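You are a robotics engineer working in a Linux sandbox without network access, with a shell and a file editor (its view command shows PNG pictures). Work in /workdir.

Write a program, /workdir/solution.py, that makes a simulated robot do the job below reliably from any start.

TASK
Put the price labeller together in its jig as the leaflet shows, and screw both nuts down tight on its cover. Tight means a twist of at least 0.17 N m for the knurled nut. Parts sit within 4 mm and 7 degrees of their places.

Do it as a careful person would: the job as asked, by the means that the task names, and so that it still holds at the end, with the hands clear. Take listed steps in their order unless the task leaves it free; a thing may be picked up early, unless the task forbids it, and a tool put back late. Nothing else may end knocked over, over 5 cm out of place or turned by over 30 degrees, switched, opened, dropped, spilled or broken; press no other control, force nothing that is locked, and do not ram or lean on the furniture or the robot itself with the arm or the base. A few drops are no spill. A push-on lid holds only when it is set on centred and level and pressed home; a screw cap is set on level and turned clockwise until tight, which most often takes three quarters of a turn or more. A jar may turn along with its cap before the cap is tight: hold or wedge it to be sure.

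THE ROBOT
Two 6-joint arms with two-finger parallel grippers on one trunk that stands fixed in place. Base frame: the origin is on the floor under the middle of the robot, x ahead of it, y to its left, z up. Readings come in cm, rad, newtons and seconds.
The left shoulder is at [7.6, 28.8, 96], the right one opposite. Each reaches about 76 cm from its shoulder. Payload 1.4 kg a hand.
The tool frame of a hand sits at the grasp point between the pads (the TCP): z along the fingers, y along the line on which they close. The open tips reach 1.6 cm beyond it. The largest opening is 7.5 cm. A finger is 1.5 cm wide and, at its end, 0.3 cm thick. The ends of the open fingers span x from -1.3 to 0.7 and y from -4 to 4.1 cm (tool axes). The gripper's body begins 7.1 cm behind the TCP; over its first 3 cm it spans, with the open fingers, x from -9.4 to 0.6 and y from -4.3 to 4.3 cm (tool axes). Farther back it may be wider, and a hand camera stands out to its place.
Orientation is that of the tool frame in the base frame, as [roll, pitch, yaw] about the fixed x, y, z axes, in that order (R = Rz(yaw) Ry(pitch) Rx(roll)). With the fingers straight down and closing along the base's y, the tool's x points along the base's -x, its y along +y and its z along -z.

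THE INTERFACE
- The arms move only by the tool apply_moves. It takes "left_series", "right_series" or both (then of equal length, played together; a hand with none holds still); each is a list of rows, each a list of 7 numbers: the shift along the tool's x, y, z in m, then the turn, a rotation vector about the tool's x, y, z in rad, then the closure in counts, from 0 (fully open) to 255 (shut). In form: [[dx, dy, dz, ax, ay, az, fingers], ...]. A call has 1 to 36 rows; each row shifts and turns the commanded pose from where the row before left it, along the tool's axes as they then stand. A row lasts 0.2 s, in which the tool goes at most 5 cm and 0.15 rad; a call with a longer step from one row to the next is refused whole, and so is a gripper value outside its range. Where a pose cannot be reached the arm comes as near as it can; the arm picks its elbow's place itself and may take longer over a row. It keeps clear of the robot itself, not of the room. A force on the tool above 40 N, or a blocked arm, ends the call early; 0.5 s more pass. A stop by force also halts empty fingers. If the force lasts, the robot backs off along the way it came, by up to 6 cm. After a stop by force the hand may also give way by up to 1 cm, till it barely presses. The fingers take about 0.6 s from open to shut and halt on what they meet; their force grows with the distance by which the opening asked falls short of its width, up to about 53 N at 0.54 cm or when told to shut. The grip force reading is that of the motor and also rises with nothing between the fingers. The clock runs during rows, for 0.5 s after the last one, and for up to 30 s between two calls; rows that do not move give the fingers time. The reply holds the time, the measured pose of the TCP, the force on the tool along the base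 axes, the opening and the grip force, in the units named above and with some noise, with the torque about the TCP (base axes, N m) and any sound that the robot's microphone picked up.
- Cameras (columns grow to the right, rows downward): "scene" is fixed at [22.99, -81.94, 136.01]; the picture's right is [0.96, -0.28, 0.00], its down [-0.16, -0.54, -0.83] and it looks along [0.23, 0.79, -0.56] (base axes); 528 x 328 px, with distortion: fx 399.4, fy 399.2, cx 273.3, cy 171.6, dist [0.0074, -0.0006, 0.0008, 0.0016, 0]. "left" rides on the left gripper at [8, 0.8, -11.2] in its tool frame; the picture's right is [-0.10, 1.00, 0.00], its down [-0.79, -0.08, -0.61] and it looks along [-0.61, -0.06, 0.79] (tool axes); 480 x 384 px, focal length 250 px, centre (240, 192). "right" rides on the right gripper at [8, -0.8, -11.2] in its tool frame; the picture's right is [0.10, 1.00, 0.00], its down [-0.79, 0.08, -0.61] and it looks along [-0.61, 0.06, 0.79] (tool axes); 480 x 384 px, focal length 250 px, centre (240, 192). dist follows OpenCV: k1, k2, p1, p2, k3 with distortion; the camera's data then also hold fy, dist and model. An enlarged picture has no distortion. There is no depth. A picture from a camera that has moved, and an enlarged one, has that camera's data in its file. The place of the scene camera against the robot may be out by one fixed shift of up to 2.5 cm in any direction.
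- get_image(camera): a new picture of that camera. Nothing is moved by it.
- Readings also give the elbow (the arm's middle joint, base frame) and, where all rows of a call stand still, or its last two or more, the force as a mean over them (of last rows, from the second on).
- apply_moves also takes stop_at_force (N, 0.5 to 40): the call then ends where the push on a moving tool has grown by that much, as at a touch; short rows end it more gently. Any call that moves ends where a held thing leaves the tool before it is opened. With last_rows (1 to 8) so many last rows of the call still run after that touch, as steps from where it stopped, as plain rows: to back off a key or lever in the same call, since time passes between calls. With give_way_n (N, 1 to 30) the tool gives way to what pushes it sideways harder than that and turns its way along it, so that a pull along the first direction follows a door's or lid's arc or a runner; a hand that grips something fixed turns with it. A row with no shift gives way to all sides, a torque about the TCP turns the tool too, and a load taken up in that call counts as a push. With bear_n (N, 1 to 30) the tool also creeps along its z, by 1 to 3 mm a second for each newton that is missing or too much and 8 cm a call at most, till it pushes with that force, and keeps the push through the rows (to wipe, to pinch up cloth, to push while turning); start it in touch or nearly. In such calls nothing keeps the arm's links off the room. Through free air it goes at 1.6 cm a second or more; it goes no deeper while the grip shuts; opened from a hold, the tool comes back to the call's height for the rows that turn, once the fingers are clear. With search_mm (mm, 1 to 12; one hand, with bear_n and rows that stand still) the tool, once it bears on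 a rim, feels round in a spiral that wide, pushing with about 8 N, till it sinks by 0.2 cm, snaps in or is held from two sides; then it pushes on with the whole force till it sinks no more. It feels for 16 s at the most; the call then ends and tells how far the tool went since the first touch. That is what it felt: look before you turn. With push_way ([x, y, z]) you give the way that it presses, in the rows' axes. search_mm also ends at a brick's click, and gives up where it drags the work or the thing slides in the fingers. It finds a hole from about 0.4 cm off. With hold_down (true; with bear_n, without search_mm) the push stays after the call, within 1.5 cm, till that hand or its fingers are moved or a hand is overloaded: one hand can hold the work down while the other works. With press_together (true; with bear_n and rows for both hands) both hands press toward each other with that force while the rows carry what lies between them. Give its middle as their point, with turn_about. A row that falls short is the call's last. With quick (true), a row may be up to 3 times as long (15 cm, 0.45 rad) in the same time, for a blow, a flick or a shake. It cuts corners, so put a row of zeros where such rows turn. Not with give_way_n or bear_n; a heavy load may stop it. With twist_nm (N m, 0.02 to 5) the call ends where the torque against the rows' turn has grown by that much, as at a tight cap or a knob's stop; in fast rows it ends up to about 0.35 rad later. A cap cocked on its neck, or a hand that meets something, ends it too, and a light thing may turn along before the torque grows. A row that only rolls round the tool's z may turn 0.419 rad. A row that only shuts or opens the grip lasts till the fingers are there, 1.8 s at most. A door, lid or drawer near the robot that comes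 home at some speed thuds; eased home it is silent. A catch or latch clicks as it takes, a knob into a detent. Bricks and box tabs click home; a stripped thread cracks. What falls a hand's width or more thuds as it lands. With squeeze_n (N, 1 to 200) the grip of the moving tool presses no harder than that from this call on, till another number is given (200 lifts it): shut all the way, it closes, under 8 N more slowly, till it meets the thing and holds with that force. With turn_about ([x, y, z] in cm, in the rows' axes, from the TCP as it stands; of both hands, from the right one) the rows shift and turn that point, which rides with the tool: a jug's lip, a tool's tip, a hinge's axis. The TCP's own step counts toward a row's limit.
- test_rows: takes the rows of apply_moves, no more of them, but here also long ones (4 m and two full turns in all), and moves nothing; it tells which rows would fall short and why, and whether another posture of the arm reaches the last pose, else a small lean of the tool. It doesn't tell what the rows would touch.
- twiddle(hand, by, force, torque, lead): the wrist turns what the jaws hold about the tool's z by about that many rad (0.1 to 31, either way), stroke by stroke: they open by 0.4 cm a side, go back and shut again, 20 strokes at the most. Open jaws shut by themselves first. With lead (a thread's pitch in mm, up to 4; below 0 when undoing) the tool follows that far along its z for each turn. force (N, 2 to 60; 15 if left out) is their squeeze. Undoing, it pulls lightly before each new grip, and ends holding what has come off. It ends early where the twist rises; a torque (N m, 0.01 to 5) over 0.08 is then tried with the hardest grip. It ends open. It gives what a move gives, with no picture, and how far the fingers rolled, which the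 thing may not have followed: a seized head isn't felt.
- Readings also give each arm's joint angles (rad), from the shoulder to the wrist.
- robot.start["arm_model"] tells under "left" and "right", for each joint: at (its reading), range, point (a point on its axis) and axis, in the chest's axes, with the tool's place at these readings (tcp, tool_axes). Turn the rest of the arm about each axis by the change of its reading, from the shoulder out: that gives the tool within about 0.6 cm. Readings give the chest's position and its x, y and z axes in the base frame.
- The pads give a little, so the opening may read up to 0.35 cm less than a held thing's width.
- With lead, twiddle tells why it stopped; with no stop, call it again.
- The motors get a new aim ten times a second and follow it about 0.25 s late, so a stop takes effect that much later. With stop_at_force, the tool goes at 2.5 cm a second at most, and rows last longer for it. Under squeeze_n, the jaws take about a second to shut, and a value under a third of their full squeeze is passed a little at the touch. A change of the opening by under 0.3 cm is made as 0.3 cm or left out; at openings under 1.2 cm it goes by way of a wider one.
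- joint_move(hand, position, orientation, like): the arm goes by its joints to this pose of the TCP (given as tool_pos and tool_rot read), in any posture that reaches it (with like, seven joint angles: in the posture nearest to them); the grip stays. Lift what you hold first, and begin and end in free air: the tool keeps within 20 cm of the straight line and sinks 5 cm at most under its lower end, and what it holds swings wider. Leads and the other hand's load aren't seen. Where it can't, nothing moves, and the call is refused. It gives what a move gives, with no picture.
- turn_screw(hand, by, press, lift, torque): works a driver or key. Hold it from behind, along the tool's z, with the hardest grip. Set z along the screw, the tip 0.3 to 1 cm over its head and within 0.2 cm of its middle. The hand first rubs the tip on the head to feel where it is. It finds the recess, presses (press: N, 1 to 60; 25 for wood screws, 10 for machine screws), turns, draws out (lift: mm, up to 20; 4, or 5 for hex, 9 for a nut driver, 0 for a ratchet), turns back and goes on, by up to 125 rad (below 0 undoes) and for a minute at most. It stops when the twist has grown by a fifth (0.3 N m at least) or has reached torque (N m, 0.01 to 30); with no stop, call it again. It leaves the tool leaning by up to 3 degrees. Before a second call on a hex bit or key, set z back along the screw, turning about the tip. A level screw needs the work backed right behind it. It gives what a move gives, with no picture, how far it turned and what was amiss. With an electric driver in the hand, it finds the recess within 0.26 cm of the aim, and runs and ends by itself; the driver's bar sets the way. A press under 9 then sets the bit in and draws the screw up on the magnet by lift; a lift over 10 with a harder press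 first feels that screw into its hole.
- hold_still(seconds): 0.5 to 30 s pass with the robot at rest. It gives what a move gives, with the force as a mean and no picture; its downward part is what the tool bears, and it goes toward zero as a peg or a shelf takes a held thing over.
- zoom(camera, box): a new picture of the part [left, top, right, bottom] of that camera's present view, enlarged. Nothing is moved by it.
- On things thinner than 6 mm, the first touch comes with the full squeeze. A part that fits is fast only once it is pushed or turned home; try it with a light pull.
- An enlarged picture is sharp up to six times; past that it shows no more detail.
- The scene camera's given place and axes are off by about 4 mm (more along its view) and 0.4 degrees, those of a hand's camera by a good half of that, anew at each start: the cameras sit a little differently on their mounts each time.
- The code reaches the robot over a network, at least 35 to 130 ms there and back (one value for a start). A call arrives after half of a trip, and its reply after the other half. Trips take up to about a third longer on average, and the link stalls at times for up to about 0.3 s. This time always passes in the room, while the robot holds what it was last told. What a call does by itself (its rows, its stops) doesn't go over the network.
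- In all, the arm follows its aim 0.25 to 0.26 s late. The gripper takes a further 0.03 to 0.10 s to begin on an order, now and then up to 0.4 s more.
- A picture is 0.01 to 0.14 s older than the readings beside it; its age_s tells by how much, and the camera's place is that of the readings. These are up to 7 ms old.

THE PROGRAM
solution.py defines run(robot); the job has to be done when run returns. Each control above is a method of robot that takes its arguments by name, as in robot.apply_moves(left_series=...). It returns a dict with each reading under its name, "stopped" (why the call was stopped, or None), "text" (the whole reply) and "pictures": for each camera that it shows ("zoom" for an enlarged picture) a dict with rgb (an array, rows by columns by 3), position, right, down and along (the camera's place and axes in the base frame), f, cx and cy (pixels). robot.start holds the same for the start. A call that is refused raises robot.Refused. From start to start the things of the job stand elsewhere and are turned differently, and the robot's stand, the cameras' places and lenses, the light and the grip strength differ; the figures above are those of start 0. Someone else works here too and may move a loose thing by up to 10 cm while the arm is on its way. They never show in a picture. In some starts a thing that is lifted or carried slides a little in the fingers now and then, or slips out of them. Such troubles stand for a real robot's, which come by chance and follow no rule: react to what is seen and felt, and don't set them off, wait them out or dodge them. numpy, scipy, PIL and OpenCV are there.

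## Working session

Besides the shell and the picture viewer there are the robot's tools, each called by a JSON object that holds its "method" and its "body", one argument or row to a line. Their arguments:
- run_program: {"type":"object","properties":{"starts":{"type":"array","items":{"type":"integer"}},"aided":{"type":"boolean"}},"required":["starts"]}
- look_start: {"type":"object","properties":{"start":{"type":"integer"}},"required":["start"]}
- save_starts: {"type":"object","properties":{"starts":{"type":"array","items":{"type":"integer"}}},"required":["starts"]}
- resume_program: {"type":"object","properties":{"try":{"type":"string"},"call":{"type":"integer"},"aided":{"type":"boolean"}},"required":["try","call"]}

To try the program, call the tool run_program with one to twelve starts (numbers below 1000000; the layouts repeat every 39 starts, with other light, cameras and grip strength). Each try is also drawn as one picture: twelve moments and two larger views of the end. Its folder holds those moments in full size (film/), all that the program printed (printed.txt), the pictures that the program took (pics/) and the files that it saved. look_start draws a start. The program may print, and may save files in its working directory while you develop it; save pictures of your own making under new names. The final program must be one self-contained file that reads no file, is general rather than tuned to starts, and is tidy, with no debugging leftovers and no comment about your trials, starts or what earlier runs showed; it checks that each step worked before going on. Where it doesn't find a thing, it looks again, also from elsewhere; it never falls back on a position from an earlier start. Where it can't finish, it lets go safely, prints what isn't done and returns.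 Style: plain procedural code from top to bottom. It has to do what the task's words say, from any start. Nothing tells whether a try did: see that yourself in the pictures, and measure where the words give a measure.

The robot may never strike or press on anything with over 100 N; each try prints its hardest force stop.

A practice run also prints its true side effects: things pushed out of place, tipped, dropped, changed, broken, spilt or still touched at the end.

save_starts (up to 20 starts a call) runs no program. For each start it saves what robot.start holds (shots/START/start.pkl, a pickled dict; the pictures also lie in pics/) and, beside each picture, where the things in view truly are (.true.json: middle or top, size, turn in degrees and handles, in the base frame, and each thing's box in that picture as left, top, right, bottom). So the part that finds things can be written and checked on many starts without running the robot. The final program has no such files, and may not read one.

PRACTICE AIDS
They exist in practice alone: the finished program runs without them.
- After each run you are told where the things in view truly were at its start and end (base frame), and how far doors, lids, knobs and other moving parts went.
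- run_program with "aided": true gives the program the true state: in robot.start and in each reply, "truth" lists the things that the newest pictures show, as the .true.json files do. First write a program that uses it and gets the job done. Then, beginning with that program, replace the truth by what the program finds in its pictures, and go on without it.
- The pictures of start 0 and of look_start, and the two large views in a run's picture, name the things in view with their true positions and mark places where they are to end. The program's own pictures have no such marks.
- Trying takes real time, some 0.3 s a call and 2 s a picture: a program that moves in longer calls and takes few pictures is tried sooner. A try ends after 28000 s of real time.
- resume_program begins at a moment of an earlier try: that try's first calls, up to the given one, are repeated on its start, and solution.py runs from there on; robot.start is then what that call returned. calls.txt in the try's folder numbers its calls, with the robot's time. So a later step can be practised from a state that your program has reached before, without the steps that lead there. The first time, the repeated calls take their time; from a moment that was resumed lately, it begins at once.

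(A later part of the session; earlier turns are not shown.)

{"method": "run_program", "body": {
  "starts": [0,1,2,4,5,6,7,8],
  "aided": true
}}

```text
start 0: the program ran to its end; ended at 991 s after 550 calls; force stops 0; side effects: none; picture: runs/020_start0/film.png
truly, at the start (base frame, cm): label roll middle [69.9, 25.2, 75.6], turned -19.0 degrees; feed wheel middle [35.4, 15.9, 75.0], turned -136.0 degrees; ink roller middle [35.4, 27.7, 75.0], turned 15.0 degrees; print head middle [55.0, 25.5, 75.9], turned -90.0 degrees; return spring middle [36.5, 4.5, 74.6], turned 179.0 degrees; squeeze lever middle [41.7, -6.2, 75.0], turned -68.0 degrees; labeller cover middle [53.5, -38.6, 76.1], turned 1.0 degrees; knurled nut middle [34.8, -4.0, 74.6], turned -125.0 degrees; knurled nut middle [66.2, -11.7, 74.6], turned -49.0 degrees; labeller case middle [56.2, -8.9, 77.3], turned -90.0 degrees; labeller jig middle [56.0, -9.0, 75.2], turned -90.0 degrees; labeller parts board middle [53.5, 21.0, 75.2], turned -90.0 degrees
truly, at the end (base frame, cm): label roll middle [57.7, -7.4, 76.8], turned -37.0 degrees; print head middle [57.5, -1.4, 76.8], turned -90.0 degrees; squeeze lever middle [52.4, -13.8, 76.7], turned -90.0 degrees; labeller cover middle [56.3, -8.9, 78.4], turned -90.0 degrees; knurled nut middle [66.2, -11.7, 74.6], turned -49.0 degrees; cover board middle [53.4, -35.3, 74.8], turned -89.0 degrees; labeller parts board middle [53.5, 21.0, 75.2], turned -90.0 degrees; bathroom cleaner ticket middle [58.6, 61.8, 77.1], turned -90.0 degrees
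truly, parts that move: yellow display tray left inner wall turns from 90 (shut) to 0 (open) degrees: 0 at the start, 0 to 0 on the way, 0 at the end; yellow display tray left back ear turns from 90 (shut) to 0 (open) degrees: 0 at the start, 0 to 0 on the way, 0 at the end; yellow display tray left wall top turns from 90 (shut) to 0 (open) degrees: 0 at the start, 0 to 0 on the way, 0 at the end; yellow display tray left outer wall turns from 90 (shut) to 0 (open) degrees: 0 at the start, 0 to 0 on the way, 0 at the end; yellow display tray left front ear turns from 90 (shut) to 0 (open) degrees: 0 at the start, 0 to 0 on the way, 0 at the end
failed nut

start 1: the program ran to its end; ended at 1552 s after 764 calls; force stops 0; side effects: none; picture: runs/020_start1/film.png
truly, at the start (base frame, cm): label roll middle [30.2, 34.7, 75.1], turned 155.0 degrees; feed wheel middle [47.7, 39.8, 75.8], turned -62.0 degrees; ink roller middle [74.1, 29.6, 75.0], turned 89.0 degrees; print head middle [52.3, 32.8, 75.9], turned 127.0 degrees; return spring middle [39.8, 21.6, 75.4], turned 0.0 degrees; squeeze lever middle [49.5, 19.2, 75.0], turned -6.0 degrees; labeller cover middle [47.0, -30.3, 76.1], turned -3.0 degrees; knurled nut middle [61.9, -21.9, 75.4], turned -148.0 degrees; knurled nut middle [61.2, -14.5, 74.6], turned 145.0 degrees; cover board middle [47.2, -27.0, 74.8], turned -93.0 degrees; cistern block box middle [61.0, -48.5, 78.1], turned -86.0 degrees; yellow display tray left front ear middle [56.1, -63.9, 74.1], turned to 0.0 degrees (shut 90.0, open 0.0); labeller parts board middle [48.5, 31.0, 75.2], turned -90.0 degrees; bleach ticket middle [53.6, 62.2, 77.1], turned -90.0 degrees
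truly, at the end (base frame, cm): ink roller middle [48.4, 10.3, 76.7], turned 71.0 degrees; print head middle [52.4, 8.7, 76.8], turned -90.0 degrees; return spring middle [52.6, -4.5, 77.3], turned -90.0 degrees; squeeze lever middle [47.5, -3.8, 76.7], turned -89.0 degrees; labeller cover middle [51.3, 1.0, 78.4], turned -89.0 degrees; knurled nut middle [52.6, -9.2, 79.0], turned -142.0 degrees; knurled nut middle [54.6, 11.6, 79.0], turned 156.0 degrees; labeller parts board middle [48.5, 31.0, 75.2], turned -90.0 degrees; cover board middle [47.2, -27.0, 74.8], turned -93.0 degrees; bleach ticket middle [53.6, 62.2, 77.1], turned -90.0 degrees; cistern block box middle [61.0, -48.5, 78.1], turned -86.0 degrees; toilet cleaner ticket middle [58.4, 62.2, 77.1], turned -90.0 degrees; yellow display tray left front ear middle [56.1, -63.9, 74.1], turned to 0.0 degrees (shut 90.0, open 0.0)
truly, parts that move: yellow display tray left front ear turns from 90 (shut) to 0 (open) degrees: 0 at the start, 0 to 0 on the way, 0 at the end; yellow display tray left inner wall turns from 90 (shut) to 0 (open) degrees: 0 at the start, 0 to 0 on the way, 0 at the end; yellow display tray left back ear turns from 90 (shut) to 0 (open) degrees: 0 at the start, 0 to 0 on the way, 0 at the end; yellow display tray left wall top turns from 90 (shut) to 0 (open) degrees: 0 at the start, 0 to 0 on the way, 0 at the end; yellow display tray left outer wall turns from 90 (shut) to 0 (open) degrees: 0 at the start, 0 to 0 on the way, 0 at the end

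start 2: the program ran to its end; ended at 1601 s after 774 calls; force stops 0; side effects: none; picture: runs/020_start2/film.png
truly, at the start (base frame, cm): label roll middle [56.4, 26.5, 75.9], turned -105.0 degrees; feed wheel middle [72.3, 20.9, 75.0], turned 132.0 degrees; ink roller middle [65.7, 28.5, 75.8], turned -102.0 degrees; print head middle [49.4, 18.2, 75.9], turned -1.0 degrees; return spring middle [45.2, -2.3, 74.6], turned 135.0 degrees; squeeze lever middle [39.7, 20.4, 75.8], turned 97.0 degrees; labeller cover middle [48.1, -34.8, 76.1], turned 166.0 degrees; knurled nut middle [63.8, -31.8, 75.4], turned 24.0 degrees; knurled nut middle [42.5, -21.6, 74.6], turned 114.0 degrees; labeller jig middle [56.0, -9.0, 75.2], turned -90.0 degrees; labeller case middle [56.2, -8.9, 77.3], turned -90.0 degrees; bleach ticket middle [58.6, 52.2, 77.1], turned -90.0 degrees; labeller parts board middle [50.3, 21.5, 75.2], turned -94.0 degrees; cover board middle [51.3, -38.2, 74.8], turned -86.0 degrees; bathroom cleaner ticket middle [58.6, 61.8, 77.1], turned -90.0 degrees; toilet cleaner ticket middle [63.4, 52.2, 77.1], turned -90.0 degrees
truly, at the end (base frame, cm): label roll middle [57.5, -7.3, 76.8], turned -142.0 degrees; feed wheel middle [53.3, -3.8, 76.7], turned 133.0 degrees; ink roller middle [52.8, -1.1, 76.7], turned -159.0 degrees; print head middle [57.3, -1.3, 76.8], turned -90.0 degrees; return spring middle [57.5, -14.5, 77.3], turned -90.0 degrees; squeeze lever middle [52.4, -13.9, 76.7], turned -90.0 degrees; labeller cover middle [56.1, -9.1, 78.4], turned -90.0 degrees; knurled nut middle [57.5, -19.3, 79.0], turned 24.0 degrees; knurled nut middle [59.5, 1.5, 79.0], turned 121.0 degrees; cover board middle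 [51.3, -38.2, 74.8], turned -86.0 degrees; bleach ticket middle [58.6, 52.2, 77.1], turned -90.0 degrees; labeller parts board middle [50.3, 21.5, 75.2], turned -94.0 degrees; bathroom cleaner ticket middle [58.6, 61.8, 77.1], turned -90.0 degrees; toilet cleaner ticket middle [63.4, 52.2, 77.1], turned -90.0 degrees
truly, parts that move: yellow display tray left inner wall turns from 90 (shut) to 0 (open) degrees: 0 at the start, 0 to 0 on the way, 0 at the end; yellow display tray left wall top turns from 90 (shut) to 0 (open) degrees: 0 at the start, 0 to 0 on the way, 0 at the end; yellow display tray left front ear turns from 90 (shut) to 0 (open) degrees: 0 at the start, 0 to 0 on the way, 0 at the end; yellow display tray left outer wall turns from 90 (shut) to 0 (open) degrees: 0 at the start, 0 to 0 on the way, 0 at the end

start 4: the program ran to its end; ended at 1565 s after 750 calls; force stops 0; side effects: none; picture: runs/020_start4/film.png
truly, at the start (base frame, cm): label roll middle [29.4, 43.2, 75.6], turned 174.0 degrees; feed wheel middle [30.0, 8.9, 75.0], turned -106.0 degrees; ink roller middle [38.5, 23.9, 75.8], turned -39.0 degrees; print head middle [34.8, 28.5, 75.9], turned 119.0 degrees; return spring middle [54.7, 28.4, 74.6], turned -94.0 degrees; squeeze lever middle [45.0, 45.0, 75.0], turned 1.0 degrees; labeller cover middle [35.5, -33.5, 76.1], turned 2.0 degrees; knurled nut middle [26.3, -13.1, 74.6], turned -44.0 degrees; knurled nut middle [43.4, -23.7, 75.4], turned 48.0 degrees; labeller case middle [41.2, 1.1, 77.3], turned -90.0 degrees; labeller jig middle [41.0, 1.0, 75.2], turned -90.0 degrees; labeller parts board middle [37.7, 31.8, 75.2], turned -90.0 degrees; cover board middle [35.4, -30.2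, 74.8], turned -88.0 degrees; labeller leaflet middle [67.0, 1.6, 87.3], turned -83.0 degrees; small toilet cleaner bottle middle [56.6, 55.1, 82.9], turned 78.0 degrees
truly, at the end (base frame, cm): return spring middle [42.5, -4.4, 77.3], turned 90.0 degrees; squeeze lever middle [37.5, -3.8, 76.7], turned -89.0 degrees; labeller cover middle [41.1, 1.1, 78.4], turned -90.0 degrees; knurled nut middle [44.5, 11.6, 79.0], turned -9.0 degrees; knurled nut middle [42.6, -9.2, 79.0], turned 57.0 degrees; labeller parts board middle [37.7, 31.8, 75.2], turned -90.0 degrees; cover board middle [35.4, -30.2, 74.8], turned -88.0 degrees; cistern block box middle [51.0, -48.5, 78.1], turned -86.0 degrees; toilet cleaner ticket middle [48.4, 62.2, 77.1], turned -90.0 degrees; small toilet cleaner bottle middle [56.6, 55.1, 82.9], turned 78.0 degrees; yellow display tray left front ear middle [46.1, -63.9, 74.1], turned to 0.0 degrees (shut 90.0, open 0.0); ticket board middle [46.0, 67.0, 75.0], turned -90.0 degrees; cistern block box middle [60.0, -48.0, 78.1], turned -96.0 degrees; small floor cleaner bottle middle [56.6, 64.0, 82.9], turned -100.0 degrees; yellow display tray left inner wall middle [55.5, -58.1, 74.1], turned to 0.0 degrees (shut 90.0, open 0.0); small bathroom cleaner bottle middle [64.4, 55.2, 82.9], turned -84.0 degrees
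truly, parts that move: yellow display tray left front ear turns from 90 (shut) to 0 (open) degrees: 0 at the start, 0 to 0 on the way, 0 at the end; yellow display tray left inner wall turns from 90 (shut) to 0 (open) degrees: 0 at the start, 0 to 0 on the way, 0 at the end; yellow display tray left back ear turns from 90 (shut) to 0 (open) degrees: 0 at the start, 0 to 0 on the way, 0 at the end; yellow display tray left wall top turns from 90 (shut) to 0 (open) degrees: 0 at the start, 0 to 0 on the way, 0 at the end; yellow display tray left outer wall turns from 90 (shut) to 0 (open) degrees: 0 at the start, 0 to 0 on the way, 0 at the end

start 5: the program ran to its end; ended at 693 s after 392 calls; force stops 0; side effects: none; picture: runs/020_start5/film.png
truly, at the start (base frame, cm): label roll middle [44.3, 21.8, 75.9], turned 147.0 degrees; feed wheel middle [35.7, 21.0, 75.0], turned -112.0 degrees; ink roller middle [37.0, 4.1, 75.0], turned 152.0 degrees; print head middle [51.8, 16.2, 75.9], turned 173.0 degrees; return spring middle [63.2, 10.4, 75.2], turned 86.0 degrees; squeeze lever middle [43.8, 32.6, 74.7], turned -6.0 degrees; labeller cover middle [53.4, -42.3, 76.1], turned 0.0 degrees; knurled nut middle [39.6, -21.9, 74.6], turned 177.0 degrees; knurled nut middle [67.6, -26.0, 74.6], turned -100.0 degrees; labeller jig middle [56.0, -9.0, 75.2], turned -90.0 degrees; labeller case middle [56.2, -8.9, 77.3], turned -90.0 degrees; cover board middle [53.5, -39.0, 74.8], turned -90.0 degrees; bleach ticket middle [58.6, 52.2, 77.1], turned -90.0 degrees; bathroom cleaner ticket middle [58.6, 61.8, 77.1], turned -90.0 degrees; labeller parts board middle [53.5, 21.0, 75.2], turned -90.0 degrees; toilet cleaner ticket middle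 [63.4, 52.2, 77.1], turned -90.0 degrees
truly, at the end (base frame, cm): label roll middle [44.3, 21.8, 75.9], turned 147.0 degrees; feed wheel middle [53.5, -3.6, 76.7], turned -121.0 degrees; ink roller middle [53.5, 0.3, 76.7], turned 163.0 degrees; print head middle [57.5, -1.3, 76.8], turned -90.0 degrees; return spring middle [63.2, 10.4, 75.2], turned 86.0 degrees; squeeze lever middle [38.3, -8.2, 74.7], turned 155.0 degrees; labeller cover middle [53.4, -42.3, 76.1], turned 0.0 degrees; knurled nut middle [39.5, -22.0, 74.6], turned 177.0 degrees; knurled nut middle [67.6, -26.0, 74.6], turned -100.0 degrees; cover board middle [53.5, -39.0, 74.8], turned -90.0 degrees; bleach ticket middle [58.6, 52.2, 77.1], turned -90.0 degrees; labeller parts board middle [53.5, 21.0, 75.2], turned -90.0 degrees
truly, parts that move: yellow display tray left inner wall turns from 90 (shut) to 0 (open) degrees: 0 at the start, 0 to 0 on the way, 0 at the end; yellow display tray left wall top turns from 90 (shut) to 0 (open) degrees: 0 at the start, 0 to 0 on the way, 0 at the end; yellow display tray left back ear turns from 90 (shut) to 0 (open) degrees: 0 at the start, 0 to 0 on the way, 0 at the end; yellow display tray left outer wall turns from 90 (shut) to 0 (open) degrees: 0 at the start, 0 to 0 on the way, 0 at the end; yellow display tray left front ear turns from 90 (shut) to 0 (open) degrees: 0 at the start, 0 to 0 on the way, 0 at the end
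failed lever

start 6: the program ran to its end; ended at 1568 s after 963 calls; force stops 0; side effects: gun case was pushed out of place; picture: runs/020_start6/film.png
truly, at the start (base frame, cm): label roll middle [55.1, 18.7, 75.6], turned 27.0 degrees; feed wheel middle [25.3, 3.7, 75.0], turned -134.0 degrees; ink roller middle [52.3, -13.0, 75.0], turned 75.0 degrees; print head middle [41.8, 19.6, 75.9], turned 32.0 degrees; return spring middle [56.5, 30.4, 74.6], turned 64.0 degrees; squeeze lever middle [28.5, 31.5, 75.7], turned -85.0 degrees; labeller cover middle [37.9, -41.6, 76.1], turned 4.0 degrees; knurled nut middle [51.0, -29.1, 75.4], turned 86.0 degrees; knurled nut middle [28.1, -19.5, 74.6], turned 174.0 degrees; labeller parts board middle [38.5, 21.0, 75.2], turned -90.0 degrees; labeller case middle [41.2, -8.9, 77.3], turned -90.0 degrees; labeller jig middle [41.0, -9.0, 75.2], turned -90.0 degrees; cover board middle [37.8, -38.3, 74.8], turned -86.0 degrees; labeller leaflet middle [67.2, -8.2, 87.3], turned -90.0 degrees; small toilet cleaner bottle middle [56.6, 45.1, 82.9], turned 78.0 degrees
truly, at the end (base frame, cm): label roll middle [50.5, -17.9, 77.1], turned -84.0 degrees; ink roller middle [57.5, -13.1, 75.8], turned 8.0 degrees; print head middle [56.4, -17.2, 76.2], turned -174.0 degrees; return spring middle [43.5, -18.7, 78.8], turned -174.0 degrees; labeller cover middle [49.1, -16.7, 79.0], turned -174.0 degrees; knurled nut middle [59.9, -19.1, 78.5], turned 36.0 degrees; cover board middle [37.8, -38.3, 74.8], turned -86.0 degrees; labeller parts board middle [38.5, 21.0, 75.2], turned -90.0 degrees; cistern block box middle [51.0, -58.5, 78.1], turned -86.0 degrees; labeller case middle [48.8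, -16.8, 77.9], turned -174.0 degrees; small bathroom cleaner bottle middle [64.4, 45.2, 82.9], turned -84.0 degrees; cistern block box middle [60.0, -58.0, 78.1], turned -96.0 degrees; small floor cleaner bottle middle [64.4, 54.0, 82.9], turned -78.0 degrees
truly, parts that move: yellow display tray left inner wall turns from 90 (shut) to 0 (open) degrees: 0 at the start, 0 to 0 on the way, 0 at the end; yellow display tray left back ear turns from 90 (shut) to 0 (open) degrees: 0 at the start, 0 to 0 on the way, 0 at the end; yellow display tray left wall top turns from 90 (shut) to 0 (open) degrees: 0 at the start, 0 to 0 on the way, 0 at the end; yellow display tray left outer wall turns from 90 (shut) to 0 (open) degrees: 0 at the start, 0 to 0 on the way, 0 at the end; yellow display tray left front ear turns from 90 (shut) to 0 (open) degrees: 0 at the start, 0 to 0 on the way, 0 at the end
failed nut

start 7: the program ran to its end; ended at 1938 s after 914 calls; force stops 0; side effects: none; picture: runs/020_start7/film.png
truly, at the start (base frame, cm): label roll middle [60.8, 43.3, 75.5], turned -17.0 degrees; feed wheel middle [48.5, 36.9, 75.8], turned -167.0 degrees; ink roller middle [41.3, 12.3, 75.0], turned 136.0 degrees; print head middle [55.5, 29.5, 75.9], turned 86.0 degrees; return spring middle [36.1, 16.9, 74.6], turned 58.0 degrees; squeeze lever middle [37.2, 30.3, 75.7], turned 32.0 degrees; labeller cover middle [51.5, -30.9, 76.1], turned 2.0 degrees; knurled nut middle [38.2, -1.1, 74.6], turned 71.0 degrees; knurled nut middle [64.6, -18.8, 75.4], turned -79.0 degrees; labeller parts board middle [53.5, 31.0, 75.2], turned -90.0 degrees; cover board middle [51.4, -27.6, 74.8], turned -88.0 degrees; labeller jig middle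 [56.0, 1.0, 75.2], turned -90.0 degrees; labeller case middle [56.2, 1.1, 77.3], turned -90.0 degrees
truly, at the end (base frame, cm): ink roller middle [53.3, 10.3, 76.7], turned 131.0 degrees; print head middle [57.4, 8.6, 76.8], turned -90.0 degrees; squeeze lever middle [52.4, -3.8, 76.7], turned -90.0 degrees; labeller cover middle [56.1, 0.9, 78.4], turned -90.0 degrees; knurled nut middle [59.6, 11.5, 79.0], turned 86.0 degrees; knurled nut middle [57.5, -9.3, 79.0], turned -74.0 degrees; labeller parts board middle [53.5, 31.0, 75.2], turned -90.0 degrees; cover board middle [51.4, -27.6, 74.8], turned -88.0 degrees
truly, parts that move: yellow display tray left inner wall turns from 90 (shut) to 0 (open) degrees: 0 at the start, 0 to 0 on the way, 0 at the end; yellow display tray left wall top turns from 90 (shut) to 0 (open) degrees: 0 at the start, 0 to 0 on the way, 0 at the end; yellow display tray left front ear turns from 90 (shut) to 0 (open) degrees: 0 at the start, 0 to 0 on the way, 0 at the end; yellow display tray left outer wall turns from 90 (shut) to 0 (open) degrees: 0 at the start, 0 to 0 on the way, 0 at the end

start 8: the program ran to its end; ended at 1525 s after 725 calls; force stops 0; side effects: none; picture: runs/020_start8/film.png
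truly, at the start (base frame, cm): label roll middle [55.0, 32.9, 75.7], turned 91.0 degrees; feed wheel middle [45.2, 30.8, 75.8], turned -132.0 degrees; ink roller middle [37.8, 16.9, 75.8], turned 64.0 degrees; print head middle [41.9, 23.2, 75.9], turned -112.0 degrees; return spring middle [62.7, 24.5, 74.6], turned 120.0 degrees; squeeze lever middle [30.7, -1.2, 75.0], turned -114.0 degrees; labeller cover middle [42.4, -41.5, 76.1], turned 2.0 degrees; knurled nut middle [35.0, -50.4, 74.6], turned -50.0 degrees; knurled nut middle [32.0, -12.9, 74.6], turned 10.0 degrees; labeller case middle [46.2, -8.9, 77.3], turned -90.0 degrees; labeller jig middle [46.0, -9.0, 75.2], turned -90.0 degrees; labeller parts board middle [42.8, 21.4, 75.2], turned -89.0 degrees; cover board middle [42.3, -38.2, 74.8], turned -88.0 degrees; labeller leaflet middle [73.4, -8.0, 87.3], turned -88.0 degrees
truly, at the end (base frame, cm): label roll middle [47.5, -7.4, 76.8], turned -25.0 degrees; print head middle [47.4, -1.4, 76.8], turned -90.0 degrees; return spring middle [47.6, -14.5, 77.3], turned 90.0 degrees; squeeze lever middle [42.3, -13.8, 76.7], turned -91.0 degrees; labeller cover middle [46.2, -9.1, 78.4], turned -90.0 degrees; knurled nut middle [47.5, -19.2, 79.0], turned 7.0 degrees; knurled nut middle [49.6, 1.5, 79.0], turned 35.0 degrees; cover board middle [42.3, -38.2, 74.8], turned -88.0 degrees; bleach ticket middle [48.6, 52.2, 77.1], turned -90.0 degrees; toilet cleaner ticket middle [53.4, 52.2, 77.1], turned -90.0 degrees; labeller parts board middle [42.8, 21.4, 75.2], turned -89.0 degrees; ticket board middle [51.0, 57.0, 75.0], turned -90.0 degrees; floor cleaner ticket middle [53.4, 61.8, 77.1], turned -90.0 degrees; small toilet cleaner bottle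 middle [61.6, 45.1, 82.9], turned 78.0 degrees; cistern block box middle [56.0, -58.5, 78.1], turned -86.0 degrees; small floor cleaner bottle middle [61.6, 54.0, 82.9], turned -100.0 degrees
truly, parts that move: yellow display tray left inner wall turns from 90 (shut) to 0 (open) degrees: 0 at the start, 0 to 0 on the way, 0 at the end; yellow display tray left back ear turns from 90 (shut) to 0 (open) degrees: 0 at the start, 0 to 0 on the way, 0 at the end; yellow display tray left wall top turns from 90 (shut) to 0 (open) degrees: 0 at the start, 0 to 0 on the way, 0 at the end; yellow display tray left outer wall turns from 90 (shut) to 0 (open) degrees: 0 at the start, 0 to 0 on the way, 0 at the end; yellow display tray left front ear turns from 90 (shut) to 0 (open) degrees: 0 at the start, 0 to 0 on the way, 0 at the end
```

```bash
cd /workdir && for d in runs/020_*; do echo "$d: $(grep -E 'DONE|FAILED|TIGHT' $d/log.txt | awk '{printf "%s%s:%s ", $1,substr($2,1,1),substr($3,1,6)}')"; done; echo; awk '/DONE cover/{f=1} f' runs/020_start6/log.txt | grep -v -E "approach|SNAP" | cut -c1-150 | head -90
```

```text
runs/020_start0: [199]D:head [229]D:roller [263]D:wheel [297]D:lever [329]D:spring [412]D:roll [468]D:cover [548]F:nut [548]N:TIGHT 
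runs/020_start1: [199]D:head [230]D:roller [261]D:wheel [290]D:lever [323]D:spring [355]D:roll [384]D:cover [418]D:nut [573]T:[([52. [610]D:nut [762]T:[([52. 
runs/020_start2: [200]D:head [231]D:roller [260]D:wheel [309]D:lever [347]D:spring [379]D:roll [407]D:cover [439]D:nut [597]T:[([63. [630]D:nut [772]T:[([57. 
runs/020_start4: [200]D:head [232]D:roller [261]D:wheel [290]D:lever [319]D:spring [348]D:roll [391]D:cover [423]D:nut [561]T:[([26. [593]D:nut [748]T:[([44. 
runs/020_start5: [180]D:head [209]D:roller [237]D:wheel [390]F:lever 
runs/020_start6: [179]D:head [210]D:roller [240]D:wheel [269]D:lever [302]D:spring [332]D:roll [360]D:cover [961]F:nut [961]N:TIGHT 
runs/020_start7: [223]D:head [255]D:roller [287]D:wheel [438]D:lever [468]D:spring [498]D:roll [527]D:cover [558]D:nut [735]T:[([59. [770]D:nut [912]T:[([59. 
runs/020_start8: [180]D:head [208]D:roller [236]D:wheel [268]D:lever [321]D:spring [350]D:roll [378]D:cover [411]D:nut [569]T:[([35. [601]D:nut [723]T:[([47. 

[360] DONE cover (-0.6,0.7,0.7) t=609
[360] PLAN nut right cost 0.6 pitch 14 open 3.6 seat q (0.0,0.9,1.4,0.6,-0.0,-0.1) (0.7,1.0,1.0,0.9,0.0,0.0)
[364]    sight nut 1.00 (-0.2,1.0,0.0) deg(-0.4,0.1,0.0)
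[368]     move z9.3 (-0.7,0.8,-1.4) F (-0.3,0.0,-1.1) w2.30
[368]   pick nut True w 2.30/2.36
[369]    sight nut 0.99 (-1.0,-0.2,-0.6) deg(-0.0,-0.3,0.0)
[372]    sight nut 1.00 (-0.0,-0.0,-0.0) deg(-0.0,-0.1,0.0)
[373]    jig 0.84 n120 (-0.8,1.3,-0.5) mrad(0.7,1.1,0.7)
[373]    off (-0.3,-1.3,12.3)
[375]    sight nut 1.00 (0.1,-0.0,-0.1) deg(-0.0,0.0,0.0)
[376]    jig 0.89 n110 (-0.6,1.3,-0.7) mrad(0.7,1.1,0.0)
[376]    off (-0.7,-0.3,6.8)
[378]     move z6.4 (-0.3,0.2,4.0) F (2.8,1.1,2.5) w2.30
[379]     feel (0.5,-0.5,4.1)
[380]    sight nut 1.00 (0.0,-0.0,-0.2) deg(-0.0,0.4,0.0)
[381]    jig 0.88 n103 (2.0,-0.8,-0.5) mrad(0.8,0.6,-0.1)
[381]    off (-2.0,1.5,-0.4)
[382]     move z8.3 (-2.2,-1.0,-6.7) F (-0.2,-1.3,-2.4) w2.30
[384]    sight nut 1.00 (0.2,0.0,-0.0) deg(0.1,-3.5,-0.0)
[385]    jig 0.27 n106 (0.0,0.0,0.0) mrad(0.0,0.0,0.0)
[385]    off (-2.3,-0.7,7.5)
[387]    sight nut 1.00 (0.0,-0.0,0.0) deg(0.0,-2.3,-0.0)
[388]    jig 0.71 n105 (0.9,-1.6,2.7) mrad(-0.3,0.0,0.3)
[388]    off (-2.9,1.2,2.0)
[390]    sight nut 0.95 (-0.1,0.0,0.1) deg(0.1,-3.8,-0.0)
[390]   start_nut False
[391]     move z10.3 (-0.9,-1.0,-8.6) F (-1.7,-0.5,-1.9) w2.30
[392] STOPPED apply_moves stopped in row 13 (right hand): the held thing left the tool; the commanded pose is now the measured one
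[399]   identify nut 0.00 (10.4,-15.5,8.1) y-30 T10
[494]   identify nut 0.98 (-12.8,-10.7,0.6) y119 T1
[494]   SEARCH nut True
[494] PLAN nut right cost 0.7 pitch 14 open 3.6 seat q (0.4,0.3,2.5,0.2,0.1,0.4) (0.7,1.0,1.0,0.9,0.0,0.0)
[498]    sight nut 0.99 (-0.0,1.3,0.2) deg(0.0,-0.1,-0.0)
[502]     move z9.3 (0.9,0.9,0.5) F (1.0,0.4,-1.7) w2.30
[502]   pick nut True w 2.30/2.36
[503]    sight nut 1.00 (-1.4,-0.2,-0.8) deg(-0.0,-0.1,0.0)
[506]    sight nut 1.00 (-0.0,-0.0,0.0) deg(0.0,0.0,-0.0)
[507]    jig 0.42 n128 (0.0,0.0,0.0) mrad(0.0,0.0,0.0)
[507]    off (-1.6,-0.6,10.4)
[509]    sight nut 1.00 (0.0,-0.0,-0.0) deg(0.0,0.0,-0.0)
[510]    jig 0.37 n131 (0.0,0.0,0.0) mrad(0.0,0.0,0.0)
[510]    off (0.7,0.9,9.3)
[512]     move z6.4 (0.5,0.3,1.0) F (0.0,-0.1,0.2) w2.30
[513]     feel (1.9,1.3,3.7)
[514]    sight nut 1.00 (-0.0,0.0,-0.0) deg(0.0,0.0,-0.0)
[515]    jig 0.40 n112 (0.0,0.0,0.0) mrad(0.0,0.0,0.0)
[515]    off (2.1,1.4,-0.7)
[516]     move z8.4 (0.0,1.5,-1.1) F (0.7,0.0,-0.4) w2.30
[518]    sight nut 1.00 (0.0,-0.0,0.0) deg(0.0,-0.0,-0.0)
[519]    jig 0.33 n136 (0.0,0.0,0.0) mrad(0.0,0.0,0.0)
[519]    off (0.1,1.7,12.9)
[521]    sight nut 1.00 (-0.0,0.0,0.0) deg(0.0,0.0,-0.0)
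[522]    jig 0.41 n115 (0.0,0.0,0.0) mrad(0.0,0.0,0.0)
[522]    off (-0.1,0.3,5.2)
[524]     move z6.4 (-0.2,0.9,1.0) F (0.9,0.8,0.8) w2.30
[525]     feel (1.5,1.3,4.6)
[526]    sight nut 1.00 (-0.0,-0.0,0.0) deg(0.0,0.0,-0.0)
[527]    jig 0.42 n112 (0.0,0.0,0.0) mrad(0.0,0.0,0.0)
[527]    off (1.7,1.4,0.1)
[528]     move z8.4 (-0.4,1.1,-0.3) F (0.0,-1.2,-1.7) w2.30
[530]    sight nut 1.00 (0.0,-0.0,-0.0) deg(0.0,-0.0,-0.0)
[531]    jig 0.35 n133 (0.0,0.0,0.0) mrad(0.0,0.0,0.0)
[531]    off (-0.9,1.0,11.3)
[533]    sight nut 1.00 (0.0,0.0,-0.0) deg(0.0,0.0,-0.0)
[534]    jig 0.37 n129 (0.0,0.0,0.0) mrad(0.0,0.0,0.0)
[534]    off (0.1,0.8,8.1)
[536]     move z6.4 (0.2,0.6,0.8) F (-0.5,0.6,1.2) w2.30
[537]     feel (1.7,0.5,3.9)
[538]    sight nut 1.00 (-0.0,-0.0,-0.0) deg(-0.0,0.1,0.0)
[539]    jig 0.43 n110 (0.0,0.0,0.0) mrad(0.0,0.0,0.0)
[539]    off (1.9,0.6,-0.5)
[540]     stroke 0.00>1.90 tq 0.07 (0.7,2.3,0.7) w2.30 
[540]   start_nut True
[542]     move z9.3 (0.8,1.6,0.1) F (0.3,-0.6,-0.6) w3.02
[546]    jig 0.27 n281 (0.0,0.0,0.0) mrad(0.0,0.0,0.0)
[549]    jig 0.35 n536 (0.0,0.0,0.0) mrad(0.0,0.0,0.0)
[549]   identify nut 0.31 (3.4,12.7,5.0) y74 T10
[554]    jig 0.27 n255 (0.0,0.0,0.0) mrad(0.0,0.0,0.0)
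[557]    jig 0.35 n410 (0.0,0.0,0.0) mrad(0.0,0.0,0.0)
[557]   identify nut 0.00 (3.7,10.4,1.0) y0 T0
[562]    jig 0.23 n251 (0.0,0.0,0.0) mrad(0.0,0.0,0.0)
[565]    jig 0.35 n413 (0.0,0.0,0.0) mrad(0.0,0.0,0.0)
[565]   identify nut 0.00 (3.8,10.5,1.0) y0 T0
[573]    jig 0.25 n279 (0.0,0.0,0.0) mrad(0.0,0.0,0.0)
[576]    jig 0.34 n404 (0.0,0.0,0.0) mrad(0.0,0.0,0.0)
[576]   identify nut 0.00 (3.9,10.6,0.8) y-7 T14
[583]    jig 0.25 n280 (0.0,0.0,0.0) mrad(0.0,0.0,0.0)
[586]    jig 0.36 n404 (0.0,0.0,0.0) mrad(0.0,0.0,0.0)
[586]   identify nut 0.00 (3.8,10.5,0.9) y-16 T11
[623]    jig 0.22 n251 (0.0,0.0,0.0) mrad(0.0,0.0,0.0)
```

```bash
cd /workdir && awk '/DONE cover/{f=1} f' runs/020_start0/log.txt | grep -v -E "approach|SNAP" | cut -c1-170 | head -50; echo ======; awk '/DONE wheel/{f=1} f' runs/020_start5/log.txt | grep -v -E "approach|SNAP" | cut -c1-170 | head -60
```

```text
[468] DONE cover (0.5,0.6,0.7) t=838
[468] PLAN nut right cost 1.3 pitch 42 open 3.6 seat q (0.3,1.1,1.1,0.1,-0.1,-0.1) (0.2,0.7,1.8,-0.1,-0.0,0.0)
[472]    sight nut 0.00 NONE
[472]   pick nut False w 3.60/2.36
[473]     move z9.3 (-0.3,2.1,-1.5) F (-0.5,1.0,-0.3) w3.60
[478]   identify nut 1.00 (10.4,-2.5,0.4) y62 T1
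[478] PLAN nut right cost 1.3 pitch 42 open 3.6 seat q (0.3,1.1,1.1,0.1,-0.0,-0.0) (0.2,0.7,1.8,-0.1,-0.0,0.0)
[482]    sight nut 0.00 NONE
[482]   pick nut False w 3.60/2.36
[483]     move z9.3 (-0.6,2.8,-1.8) F (-1.3,1.2,-0.5) w3.60
[488]   identify nut 0.99 (10.4,-2.5,0.4) y45 T1
[488] PLAN nut right cost 1.3 pitch 42 open 3.6 seat q (0.3,1.1,1.1,0.1,-0.0,0.0) (0.2,0.7,1.8,-0.1,-0.0,0.0)
[492]    sight nut 0.00 NONE
[492]   pick nut False w 3.60/2.36
[493]     move z9.3 (-0.7,3.1,-2.9) F (-1.3,-1.2,-0.7) w3.60
[498]   identify nut 0.96 (10.5,-2.4,0.4) y21 T1
[498] PLAN nut right cost 1.3 pitch 42 open 3.6 seat q (0.3,1.1,1.1,0.1,-0.1,-0.0) (0.2,0.7,1.8,-0.1,-0.0,0.0)
[502]    sight nut 0.00 NONE
[502]   pick nut False w 3.60/2.36
[503]     move z9.3 (-0.1,2.2,-2.3) F (-0.5,0.3,-0.7) w3.60
[508]   identify nut 1.00 (10.4,-2.5,0.4) y110 T1
[508] PLAN nut right cost 1.3 pitch 42 open 3.6 seat q (0.3,1.1,1.1,0.1,-0.1,-0.0) (0.2,0.7,1.8,-0.1,-0.0,0.0)
[512]    sight nut 0.00 NONE
[512]   pick nut False w 3.60/2.36
[513]     move z9.3 (-0.3,2.7,-0.8) F (-1.1,0.4,-0.9) w3.60
[518]   identify nut 0.99 (10.4,-2.4,0.3) y50 T1
[518] PLAN nut right cost 1.3 pitch 42 open 3.6 seat q (0.3,1.1,1.1,0.1,-0.1,-0.0) (0.2,0.7,1.8,-0.1,-0.0,0.0)
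[522]    sight nut 0.00 NONE
[522]   pick nut False w 3.60/2.36
[523]     move z9.3 (-0.4,1.8,-1.5) F (-1.8,0.0,-0.8) w3.60
[528]   identify nut 0.97 (10.5,-2.5,0.6) y28 T1
[528] PLAN nut right cost 1.3 pitch 42 open 3.6 seat q (0.3,1.1,1.1,0.1,0.0,0.1) (0.2,0.7,1.8,-0.1,-0.0,0.0)
[532]    sight nut 0.00 NONE
[532]   pick nut False w 3.60/2.36
[533]     move z9.3 (0.4,2.9,-2.0) F (-0.1,0.1,-1.1) w3.60
[538]   identify nut 0.98 (10.5,-2.4,0.4) y45 T1
[538] PLAN nut right cost 1.3 pitch 42 open 3.6 seat q (0.3,1.1,1.1,0.1,-0.0,0.0) (0.2,0.7,1.8,-0.1,-0.0,0.0)
[542]    sight nut 0.00 NONE
[542]   pick nut False w 3.60/2.36
[543]     move z9.3 (-0.2,4.3,-0.5) F (1.9,0.8,-0.5) w3.60
[548]   identify nut 0.98 (10.4,-2.5,0.4) y107 T1
[548] FAILED nut (87.3,77.4,-50.0) t=985
[548] NOT TIGHT [([34.8, -4.0, 74.6], -125.0, 0), ([66.2, -11.7, 74.6], -49.0, 0)]
======
[237] DONE wheel (0.4,0.4,-0.1) t=376
[237] PLAN lever left cost 3.5 pitch 13 open 2.6 via (-16.0,-2.0,2.3) y-49 T23 q (0.1,0.6,1.9,0.3,-0.1,-0.1) (-0.9,0.9,2.2,-1.2,-0.4,-1.6)
[241]    sight lever 0.78 (-0.2,0.4,1.0) deg(0.9,0.1,0.5)
[245]     move z9.3 (0.4,0.0,0.1) F (-0.2,0.4,-1.0) w1.92
[245]   pick lever True w 1.92/1.94
[246]    sight lever 0.91 (-0.7,0.3,0.7) deg(0.1,-0.5,0.1)
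[249]     move z2.8 (0.3,0.9,-0.8) F (-0.3,1.6,0.5) w1.92
[251]     move z3.5 (-2.3,-0.7,-0.7) F (-1.2,0.6,-3.2) w2.61
[252]     move z9.3 (0.1,-0.1,-0.1) F (-0.3,-0.2,-1.4) w2.61
[257]   identify lever 0.81 (-15.4,-2.5,0.9) y16 T89
[257] PLAN lever right cost 3.0 pitch 9 open 3.1 via (-14.0,-6.0,2.2) y-57 T23 q (0.5,0.8,1.7,0.6,0.0,-0.1) (0.8,1.2,1.2,1.1,-1.1,-0.5)
[261]    sight lever 0.65 (-0.1,0.8,0.9) deg(-0.3,-0.0,-0.1)
[266]     move z9.3 (-0.3,0.5,-1.7) F (-0.3,0.4,-1.5) w1.92
[266]   pick lever True w 1.92/1.94
[267]    sight lever 0.86 (-0.9,-0.1,-1.4) deg(0.4,1.9,-0.3)
[270]     move z2.7 (-1.5,-0.0,-1.2) F (-0.8,-1.0,0.6) w1.92
[272]     move z3.5 (0.2,-1.8,0.8) F (0.3,-2.4,0.0) w2.61
[273]     move z9.3 (-1.6,-2.7,-1.0) F (0.8,1.2,-0.2) w2.61
[278]   identify lever 0.77 (-13.3,-6.9,0.6) y14 T88
[278] PLAN lever right cost 3.0 pitch 8 open 3.1 via (-14.0,-6.0,2.2) y-33 T23 q (0.4,0.8,1.7,0.6,0.0,0.1) (0.8,0.9,2.0,-0.1,-1.1,0.4)
[282]    sight lever 0.78 (-0.2,-0.4,0.0) deg(0.0,0.7,-0.3)
[286]     move z9.3 (1.4,-0.5,-0.1) F (0.3,0.2,-1.1) w1.92
[286]   pick lever True w 1.92/1.94
[287]    sight lever 0.88 (-1.2,-0.2,-2.1) deg(0.3,0.3,-0.4)
[290]     move z2.7 (-0.2,-1.5,0.9) F (0.7,-0.4,0.9) w1.92
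[292]     move z3.5 (-1.2,-1.2,1.3) F (1.0,-0.9,-1.0) w2.64
[293]     move z9.3 (-2.0,-2.7,-0.7) F (0.0,2.1,-0.3) w2.64
[298]   identify lever 0.78 (-12.4,-7.0,0.6) y44 T89
[298] PLAN lever right cost 3.2 pitch 9 open 3.1 via (-14.0,-6.0,2.2) y-49 T23 q (0.4,0.8,1.6,0.6,0.1,0.5) (0.8,1.1,1.5,0.7,-1.1,-0.2)
[302]    sight lever 0.94 (0.0,0.3,-0.1) deg(-0.9,0.5,-0.4)
[306]     move z9.3 (1.8,0.3,-0.7) F (-0.7,-0.2,-0.9) w1.92
[306]   pick lever True w 1.92/1.94
[307]    sight lever 0.77 (0.4,0.1,-0.5) deg(-0.1,-0.2,-0.2)
[310]     move z2.7 (0.3,-0.2,-0.6) F (-0.1,-0.7,0.6) w1.92
[312]     move z3.5 (-0.7,-0.4,0.5) F (-0.4,-1.3,0.4) w2.61
[313]     move z9.3 (-1.7,-1.6,-0.2) F (0.4,0.6,0.1) w2.61
[318]   identify lever 0.84 (-12.8,-7.1,0.6) y37 T90
[318] PLAN lever right cost 3.1 pitch 9 open 3.1 via (-14.0,-6.0,2.2) y-42 T23 q (0.4,0.8,1.7,0.6,0.1,0.3) (0.8,1.0,1.8,0.4,-1.1,0.0)
[322]    sight lever 0.93 (0.3,0.2,0.2) deg(-0.7,0.6,-0.3)
[327]     move z9.3 (1.4,-0.1,-1.3) F (0.1,0.2,-1.2) w1.92
[327]   pick lever True w 1.92/1.94
[328]    sight lever 0.84 (0.3,-0.1,-1.0) deg(0.2,1.2,-0.3)
[331]     move z2.8 (0.2,-0.0,0.3) F (-0.6,-0.8,0.0) w1.92
[333]     move z3.5 (-0.0,0.0,0.5) F (-0.4,-0.3,-0.2) w2.61
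[334]     move z9.3 (-2.9,-1.9,0.2) F (0.1,1.8,-0.4) w2.61
[339]   identify lever 0.63 (-13.6,-7.5,0.8) y-153 T88
[339] PLAN lever right cost 2.8 pitch 9 open 3.1 via (-14.0,-6.0,2.5) y123 T23 q (0.4,0.7,1.7,0.6,0.1,0.4) (0.8,1.2,1.3,1.1,-1.1,-0.5)
[343]    sight lever 0.77 (3.1,2.7,0.3) deg(-0.1,0.1,-0.8)
[347]     move z9.3 (0.4,-0.4,0.1) F (0.4,-0.3,-1.5) w1.89
[347]   pick lever True w 1.89/1.94
[348]    sight lever 0.76 (-2.2,-0.2,0.7) deg(0.1,-1.0,0.3)
[351]     move z3.0 (0.6,-0.2,0.3) F (-0.3,1.1,-0.3) w1.89
[353]     move z3.8 (0.7,0.2,2.2) F (-0.7,-1.1,0.7) w2.61
[354]     move z9.3 (-0.2,-0.5,0.2) F (1.1,1.5,-0.6) w2.61
[359]   identify lever 0.77 (-13.1,-7.2,0.7) y-19 T89
[359] PLAN lever right cost 2.6 pitch 5 open 3.1 via (-18.0,-0.0,2.5) y-103 T23 q (0.3,0.8,1.6,0.7,0.0,0.1) (0.1,0.9,2.3,-0.8,1.0,-0.9)
[363]    sight lever 0.66 (1.4,0.4,-0.0) deg(-0.1,-0.1,-0.4)
[367]     move z9.3 (1.2,-1.0,-1.0) F (-0.3,0.1,-1.2) w1.92
[367]   pick lever True w 1.92/1.94
[368]    sight lever 0.98 (0.3,-0.2,0.9) deg(0.3,5.4,-0.6)
```

```bash
cd /workdir
seg(){ awk -v a="$2" -v b="$3" '$0~a{f=1} f{print} $0~b{exit}' runs/$1/log.txt | grep -v -E "approach|SNAP|  off|  jig" | cut -c1-150; }; seg 020_start7 "DONE wheel" "DONE lever" | grep -E "PLAN|identify|STOP|SEARCH|NONE|insert|False"; echo; seg 020_start0 "DONE spring" "DONE cover" | grep -E "PLAN|identify|STOP|SEARCH|NONE|insert|False|feel|move z[3-7]"; echo;  seg 020_start2 "DONE wheel" "DONE lever"| grep -E "PLAN|identify|STOP|SEARCH|NONE|insert|False|feel"; echo; seg 020_start8 "DONE lever" "DONE spring" | grep -E "PLAN|identify|STOP|SEARCH|NONE|insert|False|feel"
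```

```text
[293]   identify lever 0.74 (-5.9,4.6,1.4) y159 T105
[298]   identify lever 0.52 (-5.9,-7.8,0.9) y176 T98
[302]   identify lever 0.54 (-6.0,-3.7,1.0) y-145 T80
[313]   identify lever 0.76 (-5.9,4.2,1.6) y159 T105
[317]   identify lever 0.75 (-5.9,4.1,1.2) y154 T108
[323]   identify lever 0.70 (-6.0,8.0,1.5) y-19 T106
[327]   identify lever 0.69 (-6.1,3.7,1.6) y155 T102
[333]   identify lever 0.59 (-1.0,14.7,2.7) y138 T85
[340]   identify lever 0.47 (-0.9,-12.8,1.0) y-58 T80
[344]   identify lever 0.52 (-6.0,-8.0,0.8) y-104 T88
[348]   identify lever 0.52 (-0.6,-14.5,2.8) y-128 T100
[355]   identify lever 0.73 (-5.9,7.5,1.4) y-12 T107
[359]   identify lever 0.57 (-26.0,8.2,0.4) y-14 T107
[363]   identify lever 0.43 (-10.2,19.1,1.0) y103 T61
[370]   identify lever 0.25 (-9.5,-27.2,2.7) y98 T10
[374]   identify lever 0.58 (-6.1,-4.3,1.2) y-97 T89
[378]   identify lever 0.41 (-27.8,-8.8,2.3) y63 T86
[384]   identify lever 0.17 (14.6,-13.9,1.3) y-44 T94
[393]   identify lever 0.48 (15.7,51.1,1.7) y157 T91
[403]   identify lever 0.39 (-12.2,41.3,0.8) y-65 T79
[407]   identify lever 0.92 (-18.6,29.4,1.6) y121 T7
[407]   SEARCH lever True
[407] PLAN lever left cost 1.5 pitch 41 open 2.3 seat q (-0.1,0.3,2.7,-0.5,0.3,0.6) (-0.5,1.2,0.8,0.9,-0.6,-1.0)
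[429]   insert True
[438]   identify lever 0.91 (-3.5,-4.8,2.5) y0 T1

[376]   identify label roll 0.41 (22.1,46.0,3.3) y-90 T80
[380]   identify label roll 0.07 (-22.1,44.6,2.7) y-58 T88
[384]   identify label roll 0.85 (14.2,34.1,1.3) y179 T11
[384]   SEARCH roll True
[384] PLAN roll left cost 1.4 pitch 45 open 6.8 seat q (-0.1,1.2,1.0,0.2,0.0,0.1) (-0.6,1.0,1.4,-0.3,0.1,0.1)
[402]     move z4.7 (-1.0,0.7,-1.3) F (-0.7,0.3,0.7) w5.40
[403]     move z3.2 (0.5,-0.1,2.8) F (-4.0,2.6,2.0) w5.40
[403]   insert True
[412]   identify label roll 0.93 (1.7,1.7,2.7) y42 T1
[412] PLAN cover right cost 1.5 pitch 28 open 6.2 seat q (-0.3,0.9,1.3,0.9,0.5,1.8) (0.5,1.0,1.0,0.7,-0.3,-0.5)
[416]    sight cover 0.21 NONE
[416]   pick cover False w 6.18/5.00
[422]   identify cover 0.89 (1.5,-30.9,2.1) y91 T0
[422] PLAN cover right cost 1.7 pitch 28 open 6.2 seat q (-0.3,1.0,1.1,1.0,0.5,1.6) (0.5,1.1,0.9,0.8,-0.3,-0.7)
[431]   pick cover False w 6.24/5.00
[437]   identify cover 0.89 (1.5,-31.0,2.0) y91 T1
[437] PLAN cover right cost 1.7 pitch 28 open 6.2 seat q (-0.3,1.0,1.1,1.0,0.5,1.6) (0.5,1.1,0.9,0.8,-0.3,-0.7)
[458]     move z7.5 (-0.7,0.8,1.9) F (-0.7,0.2,-0.8) w4.89
[459]     move z5.8 (0.1,0.6,5.1) F (0.9,0.0,0.2) w4.89
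[459]   insert True
[468]   identify cover 0.83 (0.3,0.2,4.4) y0 T0

[260] PLAN lever left cost 1.5 pitch 3 open 2.3 via (-20.0,8.0,1.1) y-40 T0 q (-0.2,0.5,2.0,0.6,0.1,1.8) (-0.9,0.8,1.5,0.7,-0.1,-1.5)
[279]   identify lever 0.89 (-20.1,8.0,1.0) y-39 T1
[279] PLAN lever right cost 0.3 pitch 7 open 2.3 seat q (0.8,0.8,1.5,0.7,0.0,0.0) (0.4,1.1,1.0,1.0,0.1,1.1)
[300]   insert True
[309]   identify lever 0.95 (-3.5,-4.7,2.6) y-0 T1

[268] PLAN spring left cost 2.7 pitch 35 open 5.2 via (-12.0,14.0,0.7) y140 T23 q (-0.2,1.1,1.1,0.5,0.4,0.6) (-0.7,0.7,1.9,0.4,-0.0,0.0)
[288]   identify spring 0.86 (-12.1,14.4,0.6) y142 T1
[288] PLAN spring right cost 1.4 pitch 14 open 2.4 seat q (0.9,0.8,1.5,0.5,0.0,-0.0) (0.4,0.8,1.5,0.7,0.2,1.2)
[312]     feel (1.1,0.6,1.7)
[312]   insert True
[321]   identify spring 0.83 (1.7,-5.5,3.0) y-180 T0
```

```bash
cd /workdir && for s in 1 2 4 7 8; do echo "== $s"; grep -E "STROKES|SCREW|STOPPED|TEXT" runs/020_start$s/log.txt | cut -c1-70; grep -B3 "SCREW" runs/020_start$s/log.txt | grep twist | cut -c1-150; done; grep -h -A3 "feel" runs/020_start[12478]/log.txt | grep " off" | tr '\n' ' '
```

```text
== 1
[418] STROKES ('right', 'pitch 10 span 2.4') [([52.6, -9.2, 79.6], 123
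[564]   SCREW True
[610] STROKES ('left', 'pitch 15 span 2.4') [([52.6, -9.1, 79.0], -143
[753]   SCREW True
[563]    twist 0.44 (22.0,30.0,38.0) (-2.2,-1.7,0.9) w2.18
[752]    twist 1.41 (-1.0,-1.0,5.0,21.0,24.0,31.0,41.0) (1.0,-1.9,1.4) w2.20
== 2
[439] STROKES ('left', 'pitch 50 span 2.0') [([63.8, -31.8, 75.4], 24.
[588]   SCREW True
[630] STROKES ('right', 'pitch 20 span 2.4') [([57.5, -19.2, 79.6], -4
[763]   SCREW True
[587]    twist 1.64 (-2.0,-3.0,1.0,10.0,30.0,32.0,45.0) (1.9,0.4,-0.8) w2.21
[762]    twist 0.61 (10.0,33.0,40.0) (0.7,1.0,-0.7) w2.25
== 4
[423] STROKES ('right', 'pitch 10 span 2.4') [([26.3, -13.1, 74.6], -4
[552]   SCREW True
[593] STROKES ('left', 'pitch 10 span 2.4') [([44.7, 11.7, 79.6], -110
[739]   SCREW True
[551]    twist 0.31 (36.0,39.0) (0.6,-1.6,0.7) w2.23
[738]    twist 0.38 (24.0,34.0,33.0) (-0.8,-1.6,0.5) w2.18
== 7
[558] STROKES ('left', 'pitch 40 span 2.2') [([59.7, 11.6, 79.6], 34.0
[726]   SCREW True
[770] STROKES ('right', 'pitch 35 span 2.2') [([59.6, 11.6, 79.0], 85.
[903]   SCREW True
[725]    twist 1.89 (2.0,6.0,6.0,5.0,5.0,32.0,24.0,32.0,37.0) (1.1,-0.1,-1.5) w2.18
[902]    twist 0.38 (23.5,38.5,32.5) (2.2,4.3,1.0) w2.17
== 8
[411] STROKES ('left', 'pitch 20 span 2.4') [([35.0, -50.4, 74.6], -50
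[560]   SCREW True
[601] STROKES ('right', 'pitch 10 span 2.4') [([47.5, -19.3, 79.6], -9
[714]   SCREW True
[559]    twist 0.75 (11.0,16.0,26.0,36.0,33.0) (1.5,-0.6,-0.3) w2.19
[713]    twist 0.31 (53.0,52.0) (-0.0,-1.8,1.0) w2.25
[408]    off (-0.2,0.1,-0.9) [600]    off (-1.0,-0.9,-0.8) [428]    off (-0.3,-0.4,-1.1) [620]    off (0.1,0.4,-0.6) [413]    off (0.4,0.0,-1.0) [583]    off (0.6,0.3,-1.0) [548]    off (-1.0,0.6,0.5) [760]    off (0.6,-0.6,-0.9) [401]    off (0.1,0.2,-0.7) [591]    off (0.3,-0.3,-1.0) 
```

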